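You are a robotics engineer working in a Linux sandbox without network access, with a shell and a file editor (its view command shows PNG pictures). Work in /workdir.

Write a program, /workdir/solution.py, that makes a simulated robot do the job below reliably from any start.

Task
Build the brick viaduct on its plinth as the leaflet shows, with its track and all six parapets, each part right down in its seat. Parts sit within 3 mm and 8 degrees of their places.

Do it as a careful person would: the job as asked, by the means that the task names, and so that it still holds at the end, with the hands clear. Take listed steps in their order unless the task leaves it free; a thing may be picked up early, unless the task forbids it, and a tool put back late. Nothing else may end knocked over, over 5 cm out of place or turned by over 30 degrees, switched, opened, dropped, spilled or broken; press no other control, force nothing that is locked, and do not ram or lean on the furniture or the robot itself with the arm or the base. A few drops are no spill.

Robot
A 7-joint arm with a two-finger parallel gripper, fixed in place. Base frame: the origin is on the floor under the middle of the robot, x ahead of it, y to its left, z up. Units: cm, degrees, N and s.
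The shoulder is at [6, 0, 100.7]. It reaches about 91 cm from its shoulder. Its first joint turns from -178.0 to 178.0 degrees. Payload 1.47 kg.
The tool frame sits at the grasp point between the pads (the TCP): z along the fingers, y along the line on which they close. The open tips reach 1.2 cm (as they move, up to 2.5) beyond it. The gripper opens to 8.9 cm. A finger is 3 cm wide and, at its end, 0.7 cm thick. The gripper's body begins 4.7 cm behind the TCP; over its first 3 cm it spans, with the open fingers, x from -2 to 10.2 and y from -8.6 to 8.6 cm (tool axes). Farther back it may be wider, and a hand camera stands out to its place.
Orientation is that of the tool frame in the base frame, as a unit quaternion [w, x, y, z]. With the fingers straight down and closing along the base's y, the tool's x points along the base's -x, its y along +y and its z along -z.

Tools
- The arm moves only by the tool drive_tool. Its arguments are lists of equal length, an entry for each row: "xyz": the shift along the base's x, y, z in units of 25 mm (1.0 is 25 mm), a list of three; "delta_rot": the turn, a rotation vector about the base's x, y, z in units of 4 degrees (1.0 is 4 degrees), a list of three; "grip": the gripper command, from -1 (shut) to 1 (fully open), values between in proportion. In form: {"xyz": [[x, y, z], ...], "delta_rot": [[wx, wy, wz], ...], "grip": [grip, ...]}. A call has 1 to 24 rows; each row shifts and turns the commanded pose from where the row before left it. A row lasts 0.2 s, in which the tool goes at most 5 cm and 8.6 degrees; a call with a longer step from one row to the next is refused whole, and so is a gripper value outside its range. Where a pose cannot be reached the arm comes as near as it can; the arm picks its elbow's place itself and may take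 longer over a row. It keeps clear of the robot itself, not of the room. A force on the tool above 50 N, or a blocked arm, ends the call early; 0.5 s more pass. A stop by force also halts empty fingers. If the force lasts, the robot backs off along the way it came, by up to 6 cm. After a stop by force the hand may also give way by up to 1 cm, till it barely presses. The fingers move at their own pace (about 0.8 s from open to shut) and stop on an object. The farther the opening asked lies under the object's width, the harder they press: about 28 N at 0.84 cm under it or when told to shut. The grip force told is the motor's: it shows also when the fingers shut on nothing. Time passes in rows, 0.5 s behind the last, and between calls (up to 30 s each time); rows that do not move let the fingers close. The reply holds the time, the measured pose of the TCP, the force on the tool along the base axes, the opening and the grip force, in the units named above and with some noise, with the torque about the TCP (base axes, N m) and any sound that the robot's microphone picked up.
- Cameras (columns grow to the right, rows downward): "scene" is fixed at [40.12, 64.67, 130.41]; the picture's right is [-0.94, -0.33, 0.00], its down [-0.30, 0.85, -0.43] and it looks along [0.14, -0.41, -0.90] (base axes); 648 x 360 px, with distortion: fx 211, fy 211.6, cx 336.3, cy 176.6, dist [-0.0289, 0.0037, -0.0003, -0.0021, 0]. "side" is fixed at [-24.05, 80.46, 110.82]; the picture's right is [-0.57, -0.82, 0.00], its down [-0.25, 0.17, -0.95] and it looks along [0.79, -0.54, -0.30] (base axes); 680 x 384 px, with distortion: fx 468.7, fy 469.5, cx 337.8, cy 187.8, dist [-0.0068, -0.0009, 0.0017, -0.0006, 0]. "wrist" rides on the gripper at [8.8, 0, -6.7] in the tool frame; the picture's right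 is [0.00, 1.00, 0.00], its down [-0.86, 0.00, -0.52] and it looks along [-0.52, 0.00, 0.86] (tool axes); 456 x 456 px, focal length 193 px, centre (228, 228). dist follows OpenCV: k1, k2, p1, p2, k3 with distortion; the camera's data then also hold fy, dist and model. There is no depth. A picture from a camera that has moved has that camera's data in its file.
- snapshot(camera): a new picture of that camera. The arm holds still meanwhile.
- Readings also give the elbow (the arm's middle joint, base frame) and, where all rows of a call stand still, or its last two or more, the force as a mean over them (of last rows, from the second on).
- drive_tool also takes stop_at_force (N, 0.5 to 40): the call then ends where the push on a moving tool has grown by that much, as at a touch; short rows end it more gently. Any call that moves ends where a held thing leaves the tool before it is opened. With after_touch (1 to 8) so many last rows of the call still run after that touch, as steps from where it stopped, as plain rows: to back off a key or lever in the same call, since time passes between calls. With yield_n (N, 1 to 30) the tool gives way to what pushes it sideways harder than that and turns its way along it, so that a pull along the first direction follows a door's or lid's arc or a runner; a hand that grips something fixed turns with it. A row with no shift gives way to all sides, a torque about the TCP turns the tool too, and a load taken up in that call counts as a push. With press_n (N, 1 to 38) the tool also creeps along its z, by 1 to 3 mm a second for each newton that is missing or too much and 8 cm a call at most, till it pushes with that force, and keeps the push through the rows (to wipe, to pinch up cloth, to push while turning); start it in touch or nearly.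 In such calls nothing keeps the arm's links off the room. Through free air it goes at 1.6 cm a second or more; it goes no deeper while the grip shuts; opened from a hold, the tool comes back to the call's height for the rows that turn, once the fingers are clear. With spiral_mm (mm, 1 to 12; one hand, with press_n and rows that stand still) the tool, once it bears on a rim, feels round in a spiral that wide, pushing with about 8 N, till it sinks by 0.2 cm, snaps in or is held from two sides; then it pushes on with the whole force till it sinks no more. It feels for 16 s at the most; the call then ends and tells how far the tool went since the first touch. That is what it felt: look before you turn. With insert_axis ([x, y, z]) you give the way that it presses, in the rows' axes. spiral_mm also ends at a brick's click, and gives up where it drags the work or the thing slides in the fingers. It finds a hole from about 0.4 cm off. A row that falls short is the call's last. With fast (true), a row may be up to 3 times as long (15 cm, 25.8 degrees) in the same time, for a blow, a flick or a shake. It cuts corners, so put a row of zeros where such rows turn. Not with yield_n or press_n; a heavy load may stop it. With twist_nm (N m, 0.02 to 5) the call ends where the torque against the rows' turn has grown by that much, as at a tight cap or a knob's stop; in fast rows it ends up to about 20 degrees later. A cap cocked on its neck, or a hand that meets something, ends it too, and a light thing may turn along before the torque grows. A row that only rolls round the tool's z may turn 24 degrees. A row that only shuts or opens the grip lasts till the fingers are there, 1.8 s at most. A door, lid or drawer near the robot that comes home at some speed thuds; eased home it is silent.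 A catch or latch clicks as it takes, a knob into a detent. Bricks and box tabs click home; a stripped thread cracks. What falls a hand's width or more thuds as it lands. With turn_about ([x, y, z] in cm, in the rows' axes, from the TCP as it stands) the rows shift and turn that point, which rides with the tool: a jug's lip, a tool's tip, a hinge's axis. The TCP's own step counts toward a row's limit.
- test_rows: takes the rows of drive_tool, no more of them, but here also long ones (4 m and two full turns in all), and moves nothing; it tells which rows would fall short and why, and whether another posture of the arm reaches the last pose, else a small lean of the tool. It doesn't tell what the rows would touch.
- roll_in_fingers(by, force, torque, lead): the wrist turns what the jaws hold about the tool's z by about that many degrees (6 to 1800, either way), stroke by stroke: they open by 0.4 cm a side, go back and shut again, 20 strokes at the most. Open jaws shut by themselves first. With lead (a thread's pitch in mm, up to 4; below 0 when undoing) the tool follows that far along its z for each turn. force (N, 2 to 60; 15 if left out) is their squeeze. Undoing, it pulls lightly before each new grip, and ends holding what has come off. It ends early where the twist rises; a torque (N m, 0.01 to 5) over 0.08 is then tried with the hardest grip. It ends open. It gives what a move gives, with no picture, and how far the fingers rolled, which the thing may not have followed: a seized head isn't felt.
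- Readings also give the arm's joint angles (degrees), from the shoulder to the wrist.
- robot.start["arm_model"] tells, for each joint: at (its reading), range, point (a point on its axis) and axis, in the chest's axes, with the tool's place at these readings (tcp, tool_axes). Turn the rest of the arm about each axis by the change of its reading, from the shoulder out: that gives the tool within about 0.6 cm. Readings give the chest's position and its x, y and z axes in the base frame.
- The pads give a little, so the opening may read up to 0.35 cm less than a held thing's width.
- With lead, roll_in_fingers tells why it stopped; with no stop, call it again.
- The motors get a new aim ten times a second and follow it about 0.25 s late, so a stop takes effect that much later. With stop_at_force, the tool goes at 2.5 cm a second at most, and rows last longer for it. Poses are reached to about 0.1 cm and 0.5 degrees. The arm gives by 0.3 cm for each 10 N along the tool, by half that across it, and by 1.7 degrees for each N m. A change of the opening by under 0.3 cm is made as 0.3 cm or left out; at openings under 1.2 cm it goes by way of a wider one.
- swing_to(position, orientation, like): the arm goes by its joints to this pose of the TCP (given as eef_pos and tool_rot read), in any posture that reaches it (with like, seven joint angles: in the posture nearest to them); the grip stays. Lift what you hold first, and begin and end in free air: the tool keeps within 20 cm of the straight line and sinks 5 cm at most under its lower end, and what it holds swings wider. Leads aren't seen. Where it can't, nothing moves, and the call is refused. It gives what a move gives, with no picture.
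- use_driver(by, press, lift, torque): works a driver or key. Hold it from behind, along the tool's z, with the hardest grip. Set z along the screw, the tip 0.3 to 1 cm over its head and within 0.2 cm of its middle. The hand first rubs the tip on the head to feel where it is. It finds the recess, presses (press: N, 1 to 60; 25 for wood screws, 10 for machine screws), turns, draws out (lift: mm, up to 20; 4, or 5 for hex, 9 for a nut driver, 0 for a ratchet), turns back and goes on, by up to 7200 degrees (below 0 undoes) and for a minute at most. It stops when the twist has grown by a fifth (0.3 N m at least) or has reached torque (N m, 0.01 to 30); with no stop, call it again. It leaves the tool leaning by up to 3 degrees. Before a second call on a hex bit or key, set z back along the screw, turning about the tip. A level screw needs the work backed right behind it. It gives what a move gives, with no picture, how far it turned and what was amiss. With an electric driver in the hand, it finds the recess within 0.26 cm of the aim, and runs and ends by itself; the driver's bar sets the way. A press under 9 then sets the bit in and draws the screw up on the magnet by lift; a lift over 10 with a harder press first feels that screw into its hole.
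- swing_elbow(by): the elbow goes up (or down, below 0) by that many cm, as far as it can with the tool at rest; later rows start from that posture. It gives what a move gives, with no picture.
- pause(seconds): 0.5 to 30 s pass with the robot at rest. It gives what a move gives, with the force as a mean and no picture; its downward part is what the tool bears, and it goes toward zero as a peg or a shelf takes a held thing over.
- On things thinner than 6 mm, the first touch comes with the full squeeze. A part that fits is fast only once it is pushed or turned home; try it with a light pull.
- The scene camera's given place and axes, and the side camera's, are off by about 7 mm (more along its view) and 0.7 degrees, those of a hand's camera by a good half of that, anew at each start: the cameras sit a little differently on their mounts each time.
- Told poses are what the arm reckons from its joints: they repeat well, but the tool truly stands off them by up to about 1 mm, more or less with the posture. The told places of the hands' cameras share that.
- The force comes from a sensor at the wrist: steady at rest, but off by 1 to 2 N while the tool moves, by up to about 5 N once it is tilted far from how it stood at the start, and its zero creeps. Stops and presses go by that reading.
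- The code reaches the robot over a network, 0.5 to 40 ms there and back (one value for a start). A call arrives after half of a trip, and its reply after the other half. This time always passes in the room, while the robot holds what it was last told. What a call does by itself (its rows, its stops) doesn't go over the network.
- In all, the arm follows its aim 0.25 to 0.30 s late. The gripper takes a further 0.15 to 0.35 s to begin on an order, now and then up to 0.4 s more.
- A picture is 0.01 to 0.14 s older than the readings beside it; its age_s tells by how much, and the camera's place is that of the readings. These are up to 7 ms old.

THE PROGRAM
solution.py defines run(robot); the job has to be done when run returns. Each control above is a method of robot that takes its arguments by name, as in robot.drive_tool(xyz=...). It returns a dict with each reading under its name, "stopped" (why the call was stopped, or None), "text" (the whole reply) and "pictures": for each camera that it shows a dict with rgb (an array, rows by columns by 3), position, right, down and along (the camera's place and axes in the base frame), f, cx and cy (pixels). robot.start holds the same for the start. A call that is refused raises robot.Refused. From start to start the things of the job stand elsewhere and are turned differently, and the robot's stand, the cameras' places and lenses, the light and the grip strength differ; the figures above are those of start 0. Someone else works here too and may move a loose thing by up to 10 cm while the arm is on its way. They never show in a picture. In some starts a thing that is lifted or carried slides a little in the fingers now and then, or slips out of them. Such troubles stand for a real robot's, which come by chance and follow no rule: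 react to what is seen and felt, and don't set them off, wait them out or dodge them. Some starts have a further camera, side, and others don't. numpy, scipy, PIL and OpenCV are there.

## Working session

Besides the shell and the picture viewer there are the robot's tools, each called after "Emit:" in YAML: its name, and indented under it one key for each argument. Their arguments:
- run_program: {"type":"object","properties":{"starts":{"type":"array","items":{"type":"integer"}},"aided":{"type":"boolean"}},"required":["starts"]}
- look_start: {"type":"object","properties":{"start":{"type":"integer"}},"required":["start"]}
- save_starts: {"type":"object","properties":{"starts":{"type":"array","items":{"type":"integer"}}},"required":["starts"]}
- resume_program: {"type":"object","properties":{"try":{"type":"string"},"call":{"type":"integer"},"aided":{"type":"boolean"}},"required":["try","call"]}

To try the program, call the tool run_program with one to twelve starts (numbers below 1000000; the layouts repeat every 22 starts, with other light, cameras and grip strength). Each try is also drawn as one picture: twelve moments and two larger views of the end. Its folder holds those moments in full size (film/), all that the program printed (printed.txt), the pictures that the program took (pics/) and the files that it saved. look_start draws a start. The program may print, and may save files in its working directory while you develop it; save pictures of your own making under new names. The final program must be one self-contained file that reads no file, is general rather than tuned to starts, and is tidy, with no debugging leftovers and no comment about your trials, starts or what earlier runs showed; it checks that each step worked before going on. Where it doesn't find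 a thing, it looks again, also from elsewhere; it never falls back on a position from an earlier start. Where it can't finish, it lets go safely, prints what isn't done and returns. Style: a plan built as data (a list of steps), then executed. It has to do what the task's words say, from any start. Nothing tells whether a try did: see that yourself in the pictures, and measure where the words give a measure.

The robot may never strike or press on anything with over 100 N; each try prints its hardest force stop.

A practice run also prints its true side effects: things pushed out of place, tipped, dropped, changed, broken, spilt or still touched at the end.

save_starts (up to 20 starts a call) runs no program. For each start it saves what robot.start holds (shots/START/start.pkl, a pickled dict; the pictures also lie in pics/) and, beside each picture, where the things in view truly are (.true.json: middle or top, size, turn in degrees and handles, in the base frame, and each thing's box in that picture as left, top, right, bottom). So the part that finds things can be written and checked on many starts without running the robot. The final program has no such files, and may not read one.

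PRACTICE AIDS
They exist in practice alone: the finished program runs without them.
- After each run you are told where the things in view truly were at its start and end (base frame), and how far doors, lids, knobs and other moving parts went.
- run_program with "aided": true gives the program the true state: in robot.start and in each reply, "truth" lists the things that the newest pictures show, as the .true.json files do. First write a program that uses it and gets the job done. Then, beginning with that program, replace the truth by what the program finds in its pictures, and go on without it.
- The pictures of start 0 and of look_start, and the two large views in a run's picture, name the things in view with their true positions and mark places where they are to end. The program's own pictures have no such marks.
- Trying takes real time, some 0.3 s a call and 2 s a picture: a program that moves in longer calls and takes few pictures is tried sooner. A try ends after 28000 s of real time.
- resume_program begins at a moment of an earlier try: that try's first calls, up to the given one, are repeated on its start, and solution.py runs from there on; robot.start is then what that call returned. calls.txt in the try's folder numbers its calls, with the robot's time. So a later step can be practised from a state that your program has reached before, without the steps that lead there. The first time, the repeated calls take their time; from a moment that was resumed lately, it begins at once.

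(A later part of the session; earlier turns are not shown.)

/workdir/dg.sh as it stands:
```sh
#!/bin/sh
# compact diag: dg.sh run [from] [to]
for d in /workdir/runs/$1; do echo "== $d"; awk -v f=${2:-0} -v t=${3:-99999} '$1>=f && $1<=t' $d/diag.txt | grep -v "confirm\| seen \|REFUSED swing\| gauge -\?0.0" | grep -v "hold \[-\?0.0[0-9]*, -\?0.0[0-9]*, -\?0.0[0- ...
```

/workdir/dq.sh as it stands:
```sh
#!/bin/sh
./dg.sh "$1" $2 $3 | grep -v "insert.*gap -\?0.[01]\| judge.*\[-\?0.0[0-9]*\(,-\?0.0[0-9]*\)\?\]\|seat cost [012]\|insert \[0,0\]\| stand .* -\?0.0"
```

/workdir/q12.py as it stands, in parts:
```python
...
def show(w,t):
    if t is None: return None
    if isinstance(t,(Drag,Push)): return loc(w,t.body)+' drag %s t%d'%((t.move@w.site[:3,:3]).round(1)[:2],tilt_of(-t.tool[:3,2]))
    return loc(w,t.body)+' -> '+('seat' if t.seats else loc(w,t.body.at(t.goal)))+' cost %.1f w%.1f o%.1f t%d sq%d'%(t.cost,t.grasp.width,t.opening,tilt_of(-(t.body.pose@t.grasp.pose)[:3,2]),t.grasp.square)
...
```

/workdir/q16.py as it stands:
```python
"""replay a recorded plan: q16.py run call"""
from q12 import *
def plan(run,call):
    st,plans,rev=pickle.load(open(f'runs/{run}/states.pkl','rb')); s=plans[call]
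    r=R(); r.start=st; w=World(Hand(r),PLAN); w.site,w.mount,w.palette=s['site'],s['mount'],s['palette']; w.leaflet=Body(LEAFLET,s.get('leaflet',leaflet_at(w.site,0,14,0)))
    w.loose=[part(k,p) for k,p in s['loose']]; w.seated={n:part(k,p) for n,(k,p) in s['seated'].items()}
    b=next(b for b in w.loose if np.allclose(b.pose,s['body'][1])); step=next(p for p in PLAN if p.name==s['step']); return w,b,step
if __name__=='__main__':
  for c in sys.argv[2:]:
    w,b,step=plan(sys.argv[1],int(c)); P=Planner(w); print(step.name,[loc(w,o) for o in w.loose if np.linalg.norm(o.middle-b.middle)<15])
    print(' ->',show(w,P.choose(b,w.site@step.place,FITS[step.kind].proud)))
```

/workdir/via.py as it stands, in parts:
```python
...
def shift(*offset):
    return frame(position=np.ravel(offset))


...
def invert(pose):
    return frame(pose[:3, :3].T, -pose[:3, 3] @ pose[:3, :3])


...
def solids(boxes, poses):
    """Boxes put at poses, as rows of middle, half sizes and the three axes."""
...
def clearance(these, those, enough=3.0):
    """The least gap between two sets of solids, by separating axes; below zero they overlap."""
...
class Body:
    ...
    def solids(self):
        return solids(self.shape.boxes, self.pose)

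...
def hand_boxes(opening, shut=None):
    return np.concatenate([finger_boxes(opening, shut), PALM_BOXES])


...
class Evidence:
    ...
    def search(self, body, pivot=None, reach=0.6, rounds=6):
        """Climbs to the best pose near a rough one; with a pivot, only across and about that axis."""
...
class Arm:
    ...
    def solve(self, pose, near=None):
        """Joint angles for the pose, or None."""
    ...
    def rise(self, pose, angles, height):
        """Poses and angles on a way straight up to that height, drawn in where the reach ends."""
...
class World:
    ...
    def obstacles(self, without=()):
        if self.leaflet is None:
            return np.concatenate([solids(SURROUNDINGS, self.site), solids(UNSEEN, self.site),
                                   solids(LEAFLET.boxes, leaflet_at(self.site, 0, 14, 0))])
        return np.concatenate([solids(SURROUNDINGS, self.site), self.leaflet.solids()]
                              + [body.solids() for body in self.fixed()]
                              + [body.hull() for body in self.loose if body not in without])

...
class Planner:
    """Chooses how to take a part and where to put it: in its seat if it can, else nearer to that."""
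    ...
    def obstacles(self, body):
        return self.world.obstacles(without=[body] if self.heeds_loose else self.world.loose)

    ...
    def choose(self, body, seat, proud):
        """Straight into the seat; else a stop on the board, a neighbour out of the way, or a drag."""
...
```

```bash
cd /workdir; ./dq.sh 031_start201 280 | head -90
```

```text
== /workdir/runs/031_start201
 303 496 insert [0,1] gap 0.51 seat [0.0,0.1]
 308 501 insert [0,2] gap 0.51 seat [0.02,0.09]
 314 506 insert [0,3] gap 0.51 seat [0.05,0.11]
 320 513 insert [0,4] gap 0.32 seat [0.02,0.11]
 325 516 insert [0,5] gap 1.94 seat [0.02,0.09]
 330 520 insert [1,5] gap 1.91 seat [0.05,0.11]
 335 523 insert [2,5] gap 1.92 seat [0.04,0.08]
 339 526 insert [3,5] gap 1.91 seat [0.05,0.1]
 343 528 insert [4,5] gap 1.9 seat [0.06,0.09]
 374 571 DROP over seat left track
 374 571 !! the track has left the fingers
 394 605 !! the left track is not right in its seat
 405 622 P tra(-6.4,0.07,13.27 y0 t1) drag [-0.9,0.0] t0
 436 675 P tra(-8.5,-15.47,1.08 y-0 t0) seat cost 3.8 w2.5 o4.3 t10>10 sq1
 468 722 judge tra(6.7,0.16,13.28 y0 t0) 0 [0.29,0.39] e[-0.03,0.06,-0.34] t8
 468 722 !! the right track is not right in its seat
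 485 752 !! the fingers missed the track
 527 816 DROP over seat far left parapet
 527 816 !! the parapet has left the fingers
 537 831 P par(-9.6,1.45,13.79 y2 t77) par(-36.00,5.50,4.39 y120 t90) cost 9.3 w1.7 o3.5 t24>70 sq1
 550 851 STOP the held thing left the tool; the commanded pose is now the measured one
 550 851 !! the parapet has left the fingers
 560 870 P par(25.5,-16.98,1.15 y-0 t0) seat cost 4.4 w0.6 o2.4 t20>20 sq1
 665 1035 P par(44.9,-15.67,-0.35 y67 t0) seat cost 3.8 w0.6 o2.4 t20>20 sq1
 682 1063 hold [0.01,-0.01,-0.13] [0.1,0.5,0.0] [0.79,0.54,0.8,0.7,0.62,0.78] e[-0.14,-0.04,0.08] t2
 690 1072 insert [0,1] gap 0.57 seat [0.03,0.03]
 692 1073 hold [-0.09,0.03,0.13] [-0.1,-0.6,-0.2] [0.76,0.54,0.76,0.68,0.63,0.75] e[-0.06,0.02,0.0] t2
 706 1092 P par(-11.4,1.14,13.99 y0 t81) None
 706 1092 !! the parapet can be neither grasped nor pushed
 717 1111 P par(-11.3,1.16,14.11 y-0 t106) None
 717 1111 !! the parapet can be neither grasped nor pushed
 726 1129 P par(-11.3,1.08,13.82 y0 t87) None
 726 1129 !! the parapet can be neither grasped nor pushed
 735 1144 P par(-11.3,1.16,14.13 y-0 t107) None
 735 1144 !! the parapet can be neither grasped nor pushed
 744 1160 P par(-11.3,1.09,13.76 y-0 t87) None
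 744 1160 !! the parapet can be neither grasped nor pushed
 753 1178 P par(-11.4,1.07,13.78 y0 t86) None
 753 1178 !! the parapet can be neither grasped nor pushed
 762 1192 P par(-11.3,1.09,13.79 y-0 t87) None
 762 1192 !! the parapet can be neither grasped nor pushed
 798 1260 P par(-11.3,1.16,14.09 y-0 t106) None
 798 1260 !! the parapet can be neither grasped nor pushed
 807 1280 P par(-11.3,1.17,14.10 y-0 t107) None
 807 1280 !! the parapet can be neither grasped nor pushed
 816 1300 P par(-11.4,1.15,14.14 y0 t107) par(-36.00,5.50,0.55 y-120 t107) cost 34.6 w2.6 o3.8 t0>0 sq0
 823 1315 !! the fingers missed the parapet
 833 1332 P par(-11.3,1.14,14.12 y-0 t107) par(-36.00,5.50,0.55 y60 t107) cost 36.1 w2.6 o3.8 t0>0 sq0
 839 1348 !! the fingers missed the parapet
 850 1362 P par(-11.4,1.18,14.18 y0 t109) par(-36.00,5.50,0.58 y150 t109) cost 30.1 w2.7 o3.9 t7>7 sq0
 856 1379 !! the fingers missed the parapet
 866 1395 P par(-11.3,1.17,13.98 y1 t100) None
 866 1395 !! the parapet can be neither grasped nor pushed
 875 1413 P par(-11.3,1.18,13.99 y1 t100) None
 875 1413 !! the parapet can be neither grasped nor pushed
 884 1425 P par(-11.3,1.15,14.00 y1 t100) None
 884 1425 !! the parapet can be neither grasped nor pushed
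 893 1438 P par(-11.3,1.17,14.02 y1 t100) None
 893 1438 !! the parapet can be neither grasped nor pushed
 902 1454 P par(-11.3,1.17,14.04 y1 t102) None
 902 1454 !! the parapet can be neither grasped nor pushed
 911 1471 P par(-11.3,1.18,13.99 y1 t100) None
 911 1471 !! the parapet can be neither grasped nor pushed
```

```bash
cd /workdir && for s in 17 122 6; do ./dq.sh 031_start$s 330 | grep -v " hold \| sight \|can be neither" | cut -c1-105 | head -60; done
```

```text
== /workdir/runs/031_start17
 341 558 P dec(-31.7,-14.41,0.61 y78 t0) seat cost 3.0 w5.6 o7.4 t0>0 sq1
 381 618 DROP over seat left track
 381 618 !! the track has left the fingers
 402 648 !! the left track is not right in its seat
 413 665 P tra(-6.1,0.04,13.35 y0 t1) drag [-1.2,-0.0] t0
 444 719 P tra(-8.4,-15.46,1.08 y-0 t0) seat cost 3.2 w2.5 o4.3 t0>0 sq1
 569 911 DROP over seat near left parapet
 569 911 !! the parapet has left the fingers
 580 927 P par(-9.5,-1.56,13.63 y-1 t76) par(-36.00,-4.50,0.29 y-60 t90) cost 20.8 w1.7 o3.5 t14>0 sq1
 731 1198 P par(-35.9,-4.42,0.29 y-90 t90) par(-36.00,-4.50,4.39 y30 t90) cost 7.7 w1.7 o3.5 t20>70 sq1
 763 1250 P par(-36.0,-4.55,4.39 y-128 t90) par(-36.00,-4.50,0.85 y150 t0) cost 4.9 w0.6 o2.4 t46>44 sq1
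 807 1320 DROP over seat near right parapet
 807 1320 !! the parapet has left the fingers
 818 1337 P par(9.4,-1.61,13.62 y1 t75) par(-36.00,-4.50,0.29 y120 t90) cost 19.8 w1.7 o3.5 t15>0 sq1
 826 1365 !! the fingers missed the parapet
 828 1367 STOP stopped in row 3: the held thing left the tool; the commanded pose is now the measured one
 837 1378 P par(9.4,-1.58,13.59 y2 t73) par(-36.00,-4.50,0.29 y-60 t90) cost 21.2 w1.7 o3.5 t17>0 sq1
 843 1407 !! the fingers missed the parapet
 844 1408 STOP stopped in row 3: the held thing left the tool; the commanded pose is now the measured one
 853 1425 P par(9.4,-1.50,13.68 y2 t77) par(-36.00,-4.50,0.29 y-60 t90) cost 22.6 w1.7 o3.5 t13>0 sq1
 861 1462 !! the fingers missed the parapet
 862 1463 STOP stopped in row 3: the held thing left the tool; the commanded pose is now the measured one
 871 1479 P par(9.4,-1.59,13.63 y3 t78) par(-36.00,-4.50,0.29 y120 t90) cost 23.8 w1.7 o3.5 t12>0 sq1
 879 1518 !! the fingers missed the parapet
 881 1519 STOP stopped in row 3: the held thing left the tool; the commanded pose is now the measured one
 890 1536 P par(9.4,-2.04,13.62 y11 t77) par(-36.00,-4.50,4.39 y30 t90) cost 12.8 w1.7 o3.5 t22>70 sq1
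 976 1673 P par(-35.8,-4.47,4.39 y51 t90) seat cost 6.4 w0.6 o2.4 t58>32 sq1
1025 1748 !! the viaduct is built
== /workdir/runs/031_start122
 387 641 DROP over seat far left parapet
 387 641 !! the parapet has left the fingers
 398 658 P par(-9.2,1.82,13.68 y2 t82) par(-33.00,0.50,0.29 y-60 t90) cost 20.9 w1.7 o3.5 t8>0 sq1
 407 702 !! the fingers missed the parapet
 418 720 P par(-9.3,1.65,13.62 y2 t76) par(-33.00,0.50,0.29 y120 t90) cost 22.3 w1.7 o3.5 t14>0 sq1
 424 752 !! the fingers missed the parapet
 425 753 STOP stopped in row 2: the held thing left the tool; the commanded pose is now the measured one
 434 764 P par(-9.4,2.29,13.54 y11 t79) par(-33.00,0.50,4.39 y120 t90) cost 12.8 w1.7 o2.4 t25>70 sq1
 573 985 DROP over seat near left parapet
 573 985 !! the parapet has left the fingers
 584 1001 P par(-9.4,-1.66,13.65 y-2 t75) par(-36.00,-14.50,4.39 y-90 t90) cost 9.0 w1.7 o3.5 t25>70 sq1
 592 1019 !! the fingers missed the parapet
 593 1020 STOP stopped in row 4: the held thing left the tool; the commanded pose is now the measured one
 602 1038 P par(-9.3,-1.60,13.60 y-2 t75) par(-36.00,-14.50,0.29 y90 t90) cost 21.2 w1.7 o3.5 t16>0 sq1
 608 1065 STOP stopped in row 1: the held thing left the tool; the commanded pose is now the measured one
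 608 1065 !! the fingers missed the parapet
 619 1083 P par(-9.3,-1.59,13.59 y-3 t75) par(-36.00,-14.50,0.29 y120 t90) cost 22.3 w1.7 o3.5 t15>0 sq1
 697 1217 P par(-33.0,0.41,4.39 y-13 t90) seat cost 6.7 w0.6 o2.4 t58>32 sq1
 733 1284 P par(-36.0,-14.49,0.29 y120 t90) par(-36.00,-4.50,4.39 y-30 t90) cost 8.5 w1.7 o3.5 t32>58 sq1
 763 1331 P par(-35.9,-4.53,4.39 y162 t90) par(-33.00,0.50,0.85 y-60 t0) cost 4.7 w0.6 o2.4 t46>44 sq1
 825 1422 P par(45.0,-5.36,-0.91 y109 t90) par(-33.00,0.50,4.39 y-150 t90) cost 16.0 w2.2 o3.4 t32>62 sq0
 835 1438 !! the fingers missed the parapet
 850 1462 P par(44.6,-5.34,-0.91 y96 t90) drag [2.7,-10.1] t27
 866 1498 P par(47.3,-14.54,-0.91 y96 t90) par(-33.00,0.50,4.39 y-150 t90) cost 12.8 w1.9 o3.7 t32>59 sq0
 874 1514 !! the fingers missed the parapet
 887 1534 P par(46.6,-14.52,-0.91 y87 t90) par(-36.00,-4.50,4.39 y-120 t90) cost 9.8 w1.7 o3.5 t32>58 sq1
 922 1591 P par(-35.9,-4.44,4.39 y-168 t90) seat cost 6.4 w0.6 o2.4 t58>32 sq1
 967 1664 !! the viaduct is built
== /workdir/runs/031_start6
 338 531 P tra(-5.5,0.10,13.35 y-0 t0) drag [-1.8,-0.0] t0
 382 602 STOP the held thing left the tool; the commanded pose is now the measured one
 382 602 !! the track has left the fingers
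 426 664 P tra(-0.2,-11.11,0.38 y1 t180) tra(-33.00,-14.50,6.73 y-0 t90) cost 6.3 w2.5 o4.3 t20>70 sq1
 462 719 P tra(-27.1,-14.42,0.38 y-0 t0) seat cost 3.0 w2.5 o4.3 t0>0 sq1
 503 790 DROP over seat far left parapet
 503 790 !! the parapet has left the fingers
 519 812 rub 0.17
 525 823 rub 0.44
 529 831 judge par(-8.7,2.21,13.60 y-1 t0) 0 [0.17,0.44] e[0.04,-0.16,-0.19] t3
 529 831 !! the far left parapet is not right in its seat
 540 848 P par(-8.6,2.28,13.77 y-0 t4) seat cost 3.7 w0.6 o2.4 t6>10 sq1
 669 1048 STOP stopped in row 4: the held thing left the tool; the commanded pose is now the measured one
 669 1048 !! the parapet has left the fingers
 688 1080 P par(45.3,-4.25,-0.91 y81 t90) par(-33.00,-7.00,4.39 y30 t90) cost 13.8 w1.9 o2.6 t32>59 sq0
 696 1097 STOP stopped in row 1: the held thing left the tool; the commanded pose is now the measured one
 696 1097 !! the fingers missed the parapet
 715 1126 P par(40.9,-10.54,0.63 y-1 t50) par(-33.00,-14.50,4.39 y90 t90) cost 11.4 w1.7 o2.4 t49>58 sq1
 752 1190 P par(-36.1,-12.07,0.29 y145 t90) par(-36.00,-9.50,4.39 y30 t90) cost 8.0 w1.7 o3.5 t20>70 sq1
 784 1242 P par(-35.9,-9.56,4.39 y-117 t90) seat cost 6.4 w0.6 o2.4 t58>32 sq1
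 806 1277 insert [0,1] gap 0.44 seat [-0.01,0.04]
 832 1309 P par(47.0,-4.17,-0.91 y82 t90) par(-33.00,-7.00,4.39 y30 t90) cost 9.0 w1.7 o3.5 t20>70 sq1
 866 1367 P par(-33.0,-6.99,4.39 y132 t90) par(-33.00,-14.50,4.39 y27 t90) cost 11.3 w0.6 o2.4 t0>0 sq1
 892 1410 P par(-32.9,-14.33,4.39 y35 t90) seat cost 6.4 w0.6 o2.4 t58>32 sq1
 905 1438 DROP over seat near right parapet
 905 1438 !! the parapet has left the fingers
 916 1451 P par(8.4,-1.51,13.60 y-2 t74) par(-33.00,-14.50,0.29 y150 t90) cost 20.0 w1.7 o3.5 t16>0 sq1
 924 1478 !! the fingers missed the parapet
 935 1491 P par(8.4,-1.61,13.65 y-2 t74) par(-33.00,-14.50,0.29 y-60 t90) cost 21.1 w1.7 o3.5 t16>0 sq1
 941 1523 !! the fingers missed the parapet
 943 1524 STOP stopped in row 3: the held thing left the tool; the commanded pose is now the measured one
 952 1541 P par(8.5,-1.69,13.58 y-1 t105) par(-33.00,-14.50,0.29 y-60 t90) cost 22.9 w1.7 o3.5 t15>0 sq1
 958 1576 !! the fingers missed the parapet
 960 1577 STOP stopped in row 3: the held thing left the tool; the commanded pose is now the measured one
 969 1592 P par(8.4,-2.21,13.45 y-1 t89) None
 978 1616 P par(8.4,-2.19,13.48 y-0 t88) None
 987 1636 P par(8.4,-2.22,13.44 y-0 t88) None
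 996 1654 P par(8.4,-2.21,13.41 y-0 t88) None
1005 1676 P par(8.4,-2.22,13.39 y-0 t87) None
1014 1694 P par(8.4,-2.21,13.42 y-1 t88) None
1023 1726 P par(8.4,-2.19,13.43 y-0 t87) None
1032 1749 P par(8.4,-2.20,13.41 y-0 t87) None
1041 1772 P par(8.4,-2.20,13.43 y-0 t87) None
1050 1791 P par(8.4,-2.21,13.44 y-0 t87) None
1059 1813 P par(8.4,-2.24,13.49 y-0 t75) par(-33.00,-7.00,4.39 y30 t90) cost 14.4 w1.7 o3.5 t25>70 sq1
1152 1958 P par(-0.1,-4.80,2.47 y4 t72) drag [-21.7,-5.8] t38
1153 1967 !! there is no free way
1231 2084 P par(-0.0,-4.75,2.48 y4 t72) drag [-20.3,-5.4] t38
1232 2095 !! there is no free way
1255 2125 P par(-0.0,-4.75,2.48 y4 t72) drag [-21.7,-5.8] t38
1256 2133 !! there is no free way
```

```bash
cd /workdir && python rr.py 031_start17 821-828 840-844 858-862 876-881 583-590| cut -c1-125; python rr.py 031_start122 402-408 421-425 588-593 605-609 | cut -c1-125; grep gauge runs/031_start{17,122,6}/diag.txt | tail -32 | awk '{printf "%s:%s ", $2,$NF}'
```

```text
821 snapshot
822 drive d[0.02, 0.0, -0.0] n1 g3.50  t1358 [53.11, 19.15, 95.09] w 3.48 0.1 F [0.8, -0.7, -1.0]  
823 drive d[0.71, 0.78, -3.46] n10 g3.50 5 t1360 [53.8, 19.98, 91.56] w 3.48 0.0 F [0.9, -0.8, -1.0]  
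824 drive d[0.0, 0.0, -1.42] n12 g3.50 2.5 t1363 [53.87, 20.01, 90.66] w 3.48 0.2 F [0.6, -0.7, -0.1] stopped in row 11: the 
825 drive d[0.0, 0.0, 0.62] n2 g3.50  t1364 [53.83, 19.98, 91.24] w 3.48 0.0 F [1.0, -0.7, -0.8]  
826 drive d[0.0, 0.0, 0.0] n1 g0.40  t1365 [53.96, 20.07, 91.59] w 0.44 4.7 F [1.8, 0.5, 2.8]  
827 drive d[0.0, 0.0, 0.0] n1 g0.44  t1366 [53.95, 20.06, 91.58] w 0.44 4.5 F [1.7, 0.5, 2.8]  
828 drive d[-0.71, -0.78, 3.86] n5 g0.44  t1367 [53.39, 19.47, 93.39] w 0.4 0.1 F [0.8, -0.7, -0.8] stopped in row 3: the hel

840 snapshot
841 drive d[0.01, 0.01, 0.0] n1 g3.50  t1403 [53.05, 19.08, 95.0] w 3.56 0.1 F [0.9, -0.7, -0.7]  
842 drive d[0.79, 0.83, -3.83] n10 g3.50 5 t1405 [53.81, 19.95, 91.21] w 3.56 0.1 F [0.8, -0.7, -0.7]  
843 drive d[0.0, 0.0, 0.0] n1 g0.40  t1407 [53.8, 19.92, 91.31] w 0.0 0.0 F [-0.5, -1.4, 1.6]  
844 drive d[-0.79, -0.83, 3.83] n4 g0.40  t1408 [53.34, 19.37, 93.43] w 0.4 0.1 F [0.7, -0.6, -0.9] stopped in row 3: the hel

858 drive d[0.66, 0.66, -3.49] n10 g3.50 5 t1457 [55.17, 19.01, 91.7] w 3.52 0.1 F [0.6, -1.2, -0.8]  
859 drive d[0.0, 0.0, -1.41] n12 g3.50 2.5 t1459 [55.19, 19.01, 90.69] w 3.52 0.0 F [0.7, -1.4, 0.3] stopped in row 11: the f
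860 drive d[0.0, 0.0, 0.61] n2 g3.50  t1460 [55.16, 19.03, 91.34] w 3.52 0.1 F [0.8, -1.0, -0.9]  
861 drive d[0.0, 0.0, 0.0] n1 g0.40  t1462 [55.23, 19.08, 91.58] w 0.0 0.1 F [1.6, -0.4, 3.0]  
862 drive d[-0.66, -0.66, 3.89] n5 g0.40  t1463 [54.8, 18.67, 93.43] w 0.4 0.0 F [0.8, -1.3, -0.7] stopped in row 3: the held

876 drive d[0.58, 0.6, -3.51] n10 g3.50 5 t1508 [55.11, 19.0, 91.69] w 3.52 0.1 F [0.9, -1.0, -0.5]  
877 drive d[0.0, 0.0, -1.33] n12 g3.50 2.5 t1511 [55.14, 18.9, 90.76] w 3.52 0.1 F [0.7, -1.1, -0.1] stopped in row 12: the f
878 drive d[0.0, 0.0, 0.53] n2 g3.50  t1512 [55.14, 18.89, 91.26] w 3.52 0.1 F [0.9, -0.9, -0.7]  
879 drive d[0.0, 0.0, 0.0] n1 g0.40  t1518 [55.2, 18.98, 91.58] w 0.48 2.9 F [1.6, 0.1, 2.6]  
880 drive d[0.0, 0.0, 0.0] n1 g0.48  t1518 [55.2, 18.98, 91.58] w 0.48 3.0 F [1.5, 0.3, 2.6]  
881 drive d[-0.58, -0.6, 3.91] n5 g0.48  t1519 [54.84, 18.58, 93.5] w 0.44 0.0 F [0.9, -1.1, -0.9] stopped in row 3: the held

583 snapshot
584 drive d[-0.03, 0.0, -0.0] n1 g3.50  t954 [39.82, 32.85, 95.22] w 3.52 0.1 F [0.8, -0.2, -0.5]  
585 drive d[-0.04, -0.05, -0.07] n1 g3.50  t955 [39.77, 32.74, 95.12] w 3.52 0.1 F [0.8, -0.6, -0.4]  
586 drive d[0.68, 0.64, -3.49] n10 g3.50 5 t958 [40.43, 33.35, 91.6] w 3.52 0.1 F [0.6, -0.1, -0.5]  
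587 drive d[0.0, 0.0, -1.32] n12 g3.50 2.5 t960 [40.44, 33.35, 90.72] w 3.52 0.2 F [0.5, -0.6, 0.5] stopped in row 11: the fo
588 drive d[0.0, 0.0, 0.52] n2 g3.50  t961 [40.42, 33.34, 91.27] w 3.52 0.0 F [0.5, -0.3, -0.5]  
589 drive d[0.0, 0.0, 0.0] n1 g0.40  t963 [40.45, 33.35, 91.19] w 1.72 28.4 F [1.0, 0.2, -0.6]  
590 drive d[0.0, 0.0, 1.5] n4 g0.40 20 t964 [40.44, 33.34, 92.74] w 1.72 27.4 F [0.6, -0.3, -0.7]  

402 drive d[-0.05, 0.02, -0.0] n1 g3.50  t692 [51.17, 29.65, 95.43] w 3.47 0.1 F [0.0, -0.1, 0.5]  
403 drive d[-0.06, -0.03, -0.06] n1 g3.50  t693 [51.11, 29.6, 95.33] w 3.47 0.1 F [-0.1, -0.3, 0.4]  
404 drive d[-0.38, -0.38, -3.56] n10 g3.50 5 t696 [50.67, 29.2, 91.69] w 3.47 0.1 F [0.0, -0.3, 0.2]  
405 drive d[0.0, 0.0, -1.15] n10 g3.50 2.5 t698 [50.7, 29.2, 90.99] w 3.47 0.2 F [0.0, -0.2, 1.0] stopped in row 9: the force
406 drive d[0.0, 0.0, 0.35] n1 g3.50  t699 [50.71, 29.2, 91.32] w 3.47 0.0 F [0.1, -0.2, 0.2]  
407 drive d[0.0, 0.0, 0.0] n1 g0.40  t702 [50.74, 29.23, 91.72] w 0.0 21.9 F [-1.4, -1.1, 6.3]  
408 drive d[0.0, 0.0, 0.0] n1 g1.20  t704 [50.75, 29.24, 91.73] w 1.21 0.0 F [0.0, 0.0, 0.0]  

421 snapshot
422 drive d[-0.01, -0.01, -0.0] n1 g3.50  t747 [51.53, 30.0, 95.21] w 3.47 0.1 F [-0.1, -0.3, 0.4]  
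423 drive d[-0.7, -0.66, -3.88] n11 g3.50 5 t750 [50.86, 29.33, 91.37] w 3.47 0.1 F [-0.3, -0.5, 0.2]  
424 drive d[0.0, 0.0, 0.0] n1 g0.40  t752 [50.91, 29.33, 91.55] w 0.36 1.8 F [0.0, -0.4, 0.7]  
425 drive d[0.7, 0.66, 3.88] n5 g0.40  t753 [51.02, 29.46, 92.23] w 0.32 0.0 F [0.0, -0.4, -0.1] stopped in row 2: the held t

588 drive d[-0.02, -0.04, -0.01] n1 g3.50  t1011 [49.24, 22.76, 95.09] w 3.47 0.0 F [0.9, 0.4, 0.0]  
589 drive d[-0.22, 1.66, -3.23] n10 g3.50 5 t1013 [49.07, 24.46, 91.96] w 3.47 0.0 F [0.7, 0.4, 0.0]  
590 drive d[0.0, 0.0, -1.32] n11 g3.50 2.5 t1016 [49.08, 24.42, 91.03] w 3.47 0.2 F [0.8, 0.3, 1.0] stopped in row 10: the fo
591 drive d[0.0, 0.0, 0.52] n2 g3.50  t1017 [49.07, 24.41, 91.53] w 3.47 0.0 F [0.9, 0.3, -0.1]  
592 drive d[0.0, 0.0, 0.0] n1 g0.40  t1019 [49.28, 24.5, 91.88] w 0.0 2.1 F [1.8, 1.8, 4.4]  
593 drive d[0.22, -1.66, 3.63] n4 g0.40  t1020 [49.25, 23.18, 94.31] w 0.32 0.0 F [0.9, 0.2, -0.1] stopped in row 4: the held

605 snapshot
606 drive d[0.02, 0.02, 0.0] n1 g3.50  t1060 [46.87, 25.41, 95.16] w 3.53 0.1 F [0.7, 0.4, -0.1]  
607 drive d[0.75, 0.77, -3.85] n10 g3.50 5 t1062 [47.51, 26.2, 91.23] w 3.53 0.0 F [1.0, 0.4, 0.0]  
608 drive d[0.0, 0.0, 0.0] n1 g0.40  t1065 [47.59, 26.23, 91.51] w 1.01 0.0 F [0.7, 0.3, 0.4] stopped in row 1: the held thi 
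609 drive d[0.0, 0.0, 0.0] n1 g1.01  t1066 [47.64, 26.27, 91.52] w 0.95 0.5 F [1.0, 0.6, 0.5]  

373:0.03 453:0.02 587:0.04 737:0.0 824:0.05 859:-0.02 877:-0.0 294:0.0 351:-0.02 405:-0.01 590:0.06 740:0.0 833:-0.03 872:-0.02 895:-0.0 320:0.02 377:0.02 434:0.01 468:-0.02 694:0.01 758:0.01 838:0.02 922:0.03 1828:-0.08 
```

```bash
cd /workdir && cat > q27.py <<'E'
from q16 import *
w,b,step=plan('031_start6',1152); P=Planner(w); d=P.choose(b,w.site@step.place,0); print(show(w,d))
A=w.hand.arm; g=shift(0,0,3)@d.tool; a=A.solve(g); print(a.round(), (invert(w.site)@g).round(2))
O=w.obstacles()
for p,q in A.rise(g,a,g[2,3]+30): print((invert(w.site)@p)[:3,3].round(1),q.round(),round(clearance(solids(hand_boxes(0),p),O),2))
E
python q27.py; ./dg.sh 031_start201 255 372 | cut -c1-140;  ./dg.sh 031_start201 436 500 | cut -c1-140
```

```text
par(-0.10,-4.80,2.47 y4 t72) drag [-20.3  -5.4] t37
[ 40.  11.   0. 151. -15. -21.  97.] [[ 1.    0.05 -0.04 -0.05]
 [ 0.06 -0.79  0.61 -5.68]
 [-0.   -0.62 -0.79  8.18]
 [ 0.    0.    0.    1.  ]]
[-0.  -5.7  8.2] [ 40.  11.   0. 151. -15. -21.  97.] 0.78
[-0.  -5.7 11.2] [ 37.   5.   0. 150. -28. -15. 108.] 1.07
== /workdir/runs/031_start201
 258 432 judge dec(0.0,0.07,12.55 y-0 t0) 0 [0.05] e[0.04,-0.03,-0.06] t0
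 258 432 P dec(-30.5,-14.00,0.60 y90 t0) seat cost 2.7 w5.6 o7.4 t10>10 sq1
 273 457 insert [0,0] gap 0.02 seat [0.03,0.1]
 281 466 judge dec(-9.0,0.14,12.55 y180 t0) 0 [0.03] e[0.03,0.04,-0.06] t0
 281 466 P dec(-40.3,-18.21,0.60 y176 t0) seat cost 2.7 w5.6 o7.4 t10>10 sq1
 297 490 insert [0,0] gap 0.52 seat [0.05,0.09]
 303 496 insert [0,1] gap 0.51 seat [0.0,0.1]
 308 501 insert [0,2] gap 0.51 seat [0.02,0.09]
 314 506 insert [0,3] gap 0.51 seat [0.05,0.11]
 320 513 insert [0,4] gap 0.32 seat [0.02,0.11]
 325 516 insert [0,5] gap 1.94 seat [0.02,0.09]
 330 520 insert [1,5] gap 1.91 seat [0.05,0.11]
 335 523 insert [2,5] gap 1.92 seat [0.04,0.08]
 339 526 insert [3,5] gap 1.91 seat [0.05,0.1]
 343 528 insert [4,5] gap 1.9 seat [0.06,0.09]
 349 534 insert [5,5] gap 0.03 seat [0.06,0.11]
 357 544 judge dec(9.0,0.06,12.55 y-180 t0) 0 [0.02] e[0.03,0.06,-0.06] t0
 357 544 P tra(8.4,-15.47,1.08 y-0 t0) seat cost 2.6 w2.5 o4.3 t0>0 sq1
== /workdir/runs/031_start201
 436 675 judge dec(9.0,0.06,12.55 y-180 t0) 0 [0.02] e[0.03,-0.04,-0.06] t0
 436 675 P tra(-8.5,-15.47,1.08 y-0 t0) seat cost 3.8 w2.5 o4.3 t10>10 sq1
 455 701 insert [0,0] gap 0.23 seat [-0.02,0.07]
 468 722 judge tra(6.7,0.16,13.28 y0 t0) 0 [0.29,0.39] e[-0.03,0.06,-0.34] t8
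 468 722 !! the right track is not right in its seat
 479 740 P tra(6.7,0.05,13.64 y-1 t11) seat cost 0.0 w2.5 o4.1 t0>11 sq1
 485 752 !! the fingers missed the track
```

```bash
cd /workdir && python - <<'E'
import glob,re,collections
S=collections.defaultdict(list)
for d in sorted(glob.glob('runs/02[4-9]*')+glob.glob('runs/031*')):
    try: L=open(d+'/diag.txt').read().splitlines()
    except: continue
    cur=None;seq=[]
    def flush():
        if cur and seq: S[cur.split()[-1]].append((d[5:8]+d[14:],cur,list(seq)))
    for l in L:
        m=re.search(r'PLAN ([a-z ]*) [a-z]{3}\(',l)
        if m: flush(); cur=m[1]; seq=[]
        m=re.search(r'insert \[(\d+), (\d+)\] gap (\S+)',l)
        if m: seq.append(float(m[3]))
    flush()
for k,v in S.items():
    print(k,len(v),collections.Counter(len(s[2]) for s in v).most_common())
    if k in('deck','track','parapet'):
        for s in v:
            if len(s[2])>2 or (k=='track' and s[2][-1]>0.15): print('   ',s[0],s[1][:12],s[2])
E
```

```text
abutment 59 [(1, 53), (2, 3), (10, 1), (6, 1), (3, 1)]
pier 58 [(1, 47), (2, 4), (3, 4), (6, 3)]
arch 83 [(1, 79), (2, 3), (10, 1)]
deck 79 [(1, 70), (2, 2), (5, 2), (3, 2), (4, 1), (6, 1), (11, 1)]
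    024111 right deck [1.91, 1.88, 1.89, -0.0]
    024123 right deck [1.9, 1.9, 1.89, 1.9, 1.93, 1.94]
    02516 right deck [0.54, 1.87, 1.89, 1.85, 0.06]
    026122 right deck [0.49, 0.52, 0.49, 1.91, -0.01]
    02718 right deck [0.43, 0.47, 0.01]
    031201 right deck [0.52, 0.51, 0.51, 0.51, 0.32, 1.94, 1.91, 1.92, 1.91, 1.9, 0.03]
    0316 left deck [0.31, 0.47, 0.01]
track 43 [(1, 42), (6, 1)]
    024111 right track [0.17]
    02516 right track [0.18]
    0255 left track [0.17]
    026122 left track [0.18]
    026122 right track [0.34]
    0265 right track [0.16]
    0268 left track [0.31]
    0268 right track [0.31]
    0269 right track [0.18]
    02718 right track [1.03, 1.04, 1.05, 1.02, 0.79, 0.99]
    02921 right track [0.16]
    03117 right track [0.18]
    031201 right track [0.23]
parapet 133 [(1, 123), (2, 3), (3, 3), (4, 2), (7, 1), (9, 1)]
    024111 near right p [0.92, 0.75, 0.73, 0.64, 0.57, 0.56, 0.14]
    0260 near right p [0.42, 0.4, 0.4, 0.0]
    02617 near middle  [0.64, 0.62, 0.6, 0.21]
    027110 far left par [0.43, 0.42, 0.41, 0.4, 0.4, 0.41, 0.44, 0.4, 0.44]
    02921 near right p [0.5, 0.63, 0.19]
    031201 near middle  [0.54, 0.57, 0.04]
    0316 near middle  [0.45, 0.44, -0.0]
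```

```bash
cd /workdir && python - <<'E'
import glob,re,collections,numpy as np
S=collections.defaultdict(list)
for d in sorted(glob.glob('runs/02[4-9]*')+glob.glob('runs/031*')):
    try: L=open(d+'/diag.txt').read().splitlines()
    except: continue
    cur=None;J={}
    for l in L:
        m=re.search(r'PLAN ([a-z ]*) [a-z]{3}\(',l)
        if m: cur=m[1]; hold=None; first=True
        m=re.search(r'hold \[(\S+), .* e\[(\S+?),(\S+?),(\S+?)\]',l)
        if m: hold=float(m[2]),float(m[3]),float(m[4])
        m=re.search(r'judge [a-z]+\((\S+?),(\S+?),.* e\[(\S+?),(\S+?),',l)
        if m and cur: J[cur]=float(m[1])-float(m[3])
        m=re.search(r'insert \[0, 0\] gap (\S+) seat \[(\S+), (\S+)\]',l)
        if m and cur and 'deck' in cur and first and hold:
            first=False; sp=cur.split()[0]; x0={'left':-9.04,'middle':0,'right':9.04}[sp]
            S[sp].append((d[5:8]+d[14:],float(m[1]),x0+float(m[2])-hold[0],J.get(sp+' arch',np.nan),J.get(sp+' abutment',np.nan),hold[0],float(m[2]),J.get('middle deck',np.nan)))
for k,v in S.items():
    a=np.array([r[1:] for r in v]); print(k,len(v),'deck-arch mean/sd',np.nanmean(a[:,1]-a[:,2]).round(3),np.nanstd(a[:,1]-a[:,2]).round(3),'deck',np.nanmean(a[:,1]).round(3),'arch',np.nanmean(a[:,2]).round(3),'abut',np.nanmean(a[:,3]).round(3),'ehold',a[:,4].mean().round(3),a[:,4].std().round(3))
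    for r in v:
        if r[1]>0.2: print('   ',r[0],np.round(r[1:],2))
E
```

```text
middle 26 deck-arch mean/sd 0.35 1.735 deck -0.004 arch -0.355 abut nan ehold -0.004 0.05
    0255 [ 0.47 -0.04  0.06   nan  0.02 -0.02   nan]
left 27 deck-arch mean/sd -0.91 4.429 deck -9.034 arch -8.124 abut -14.507 ehold -0.007 0.04
    02511 [ 5.10e-01 -9.03e+00 -8.99e+00 -1.45e+01 -2.00e-02 -1.00e-02  9.11e+00]
    0316 [ 3.100e-01 -9.070e+00 -8.950e+00 -1.454e+01  4.000e-02  1.000e-02
  4.000e-02]
right 26 deck-arch mean/sd 0.053 0.108 deck 9.062 arch 9.01 abut 12.983 ehold -0.014 0.077
    024111 [ 1.910e+00  9.050e+00  8.950e+00  1.445e+01 -0.000e+00  1.000e-02
 -4.000e-02]
    024123 [ 1.9   9.41  8.88 14.39 -0.33  0.04 -0.03]
    02516 [ 0.54  9.09  9.13 14.5  -0.09 -0.04  0.08]
    026122 [ 4.900e-01  9.120e+00  9.070e+00  1.444e+01 -7.000e-02  1.000e-02
 -5.000e-02]
    02718 [ 0.43  9.06  9.   14.45  0.03  0.05  0.02]
    031201 [ 0.52  9.11  9.   14.49 -0.02  0.05  0.  ]<stdin>:19: RuntimeWarning: Mean of empty slice
```

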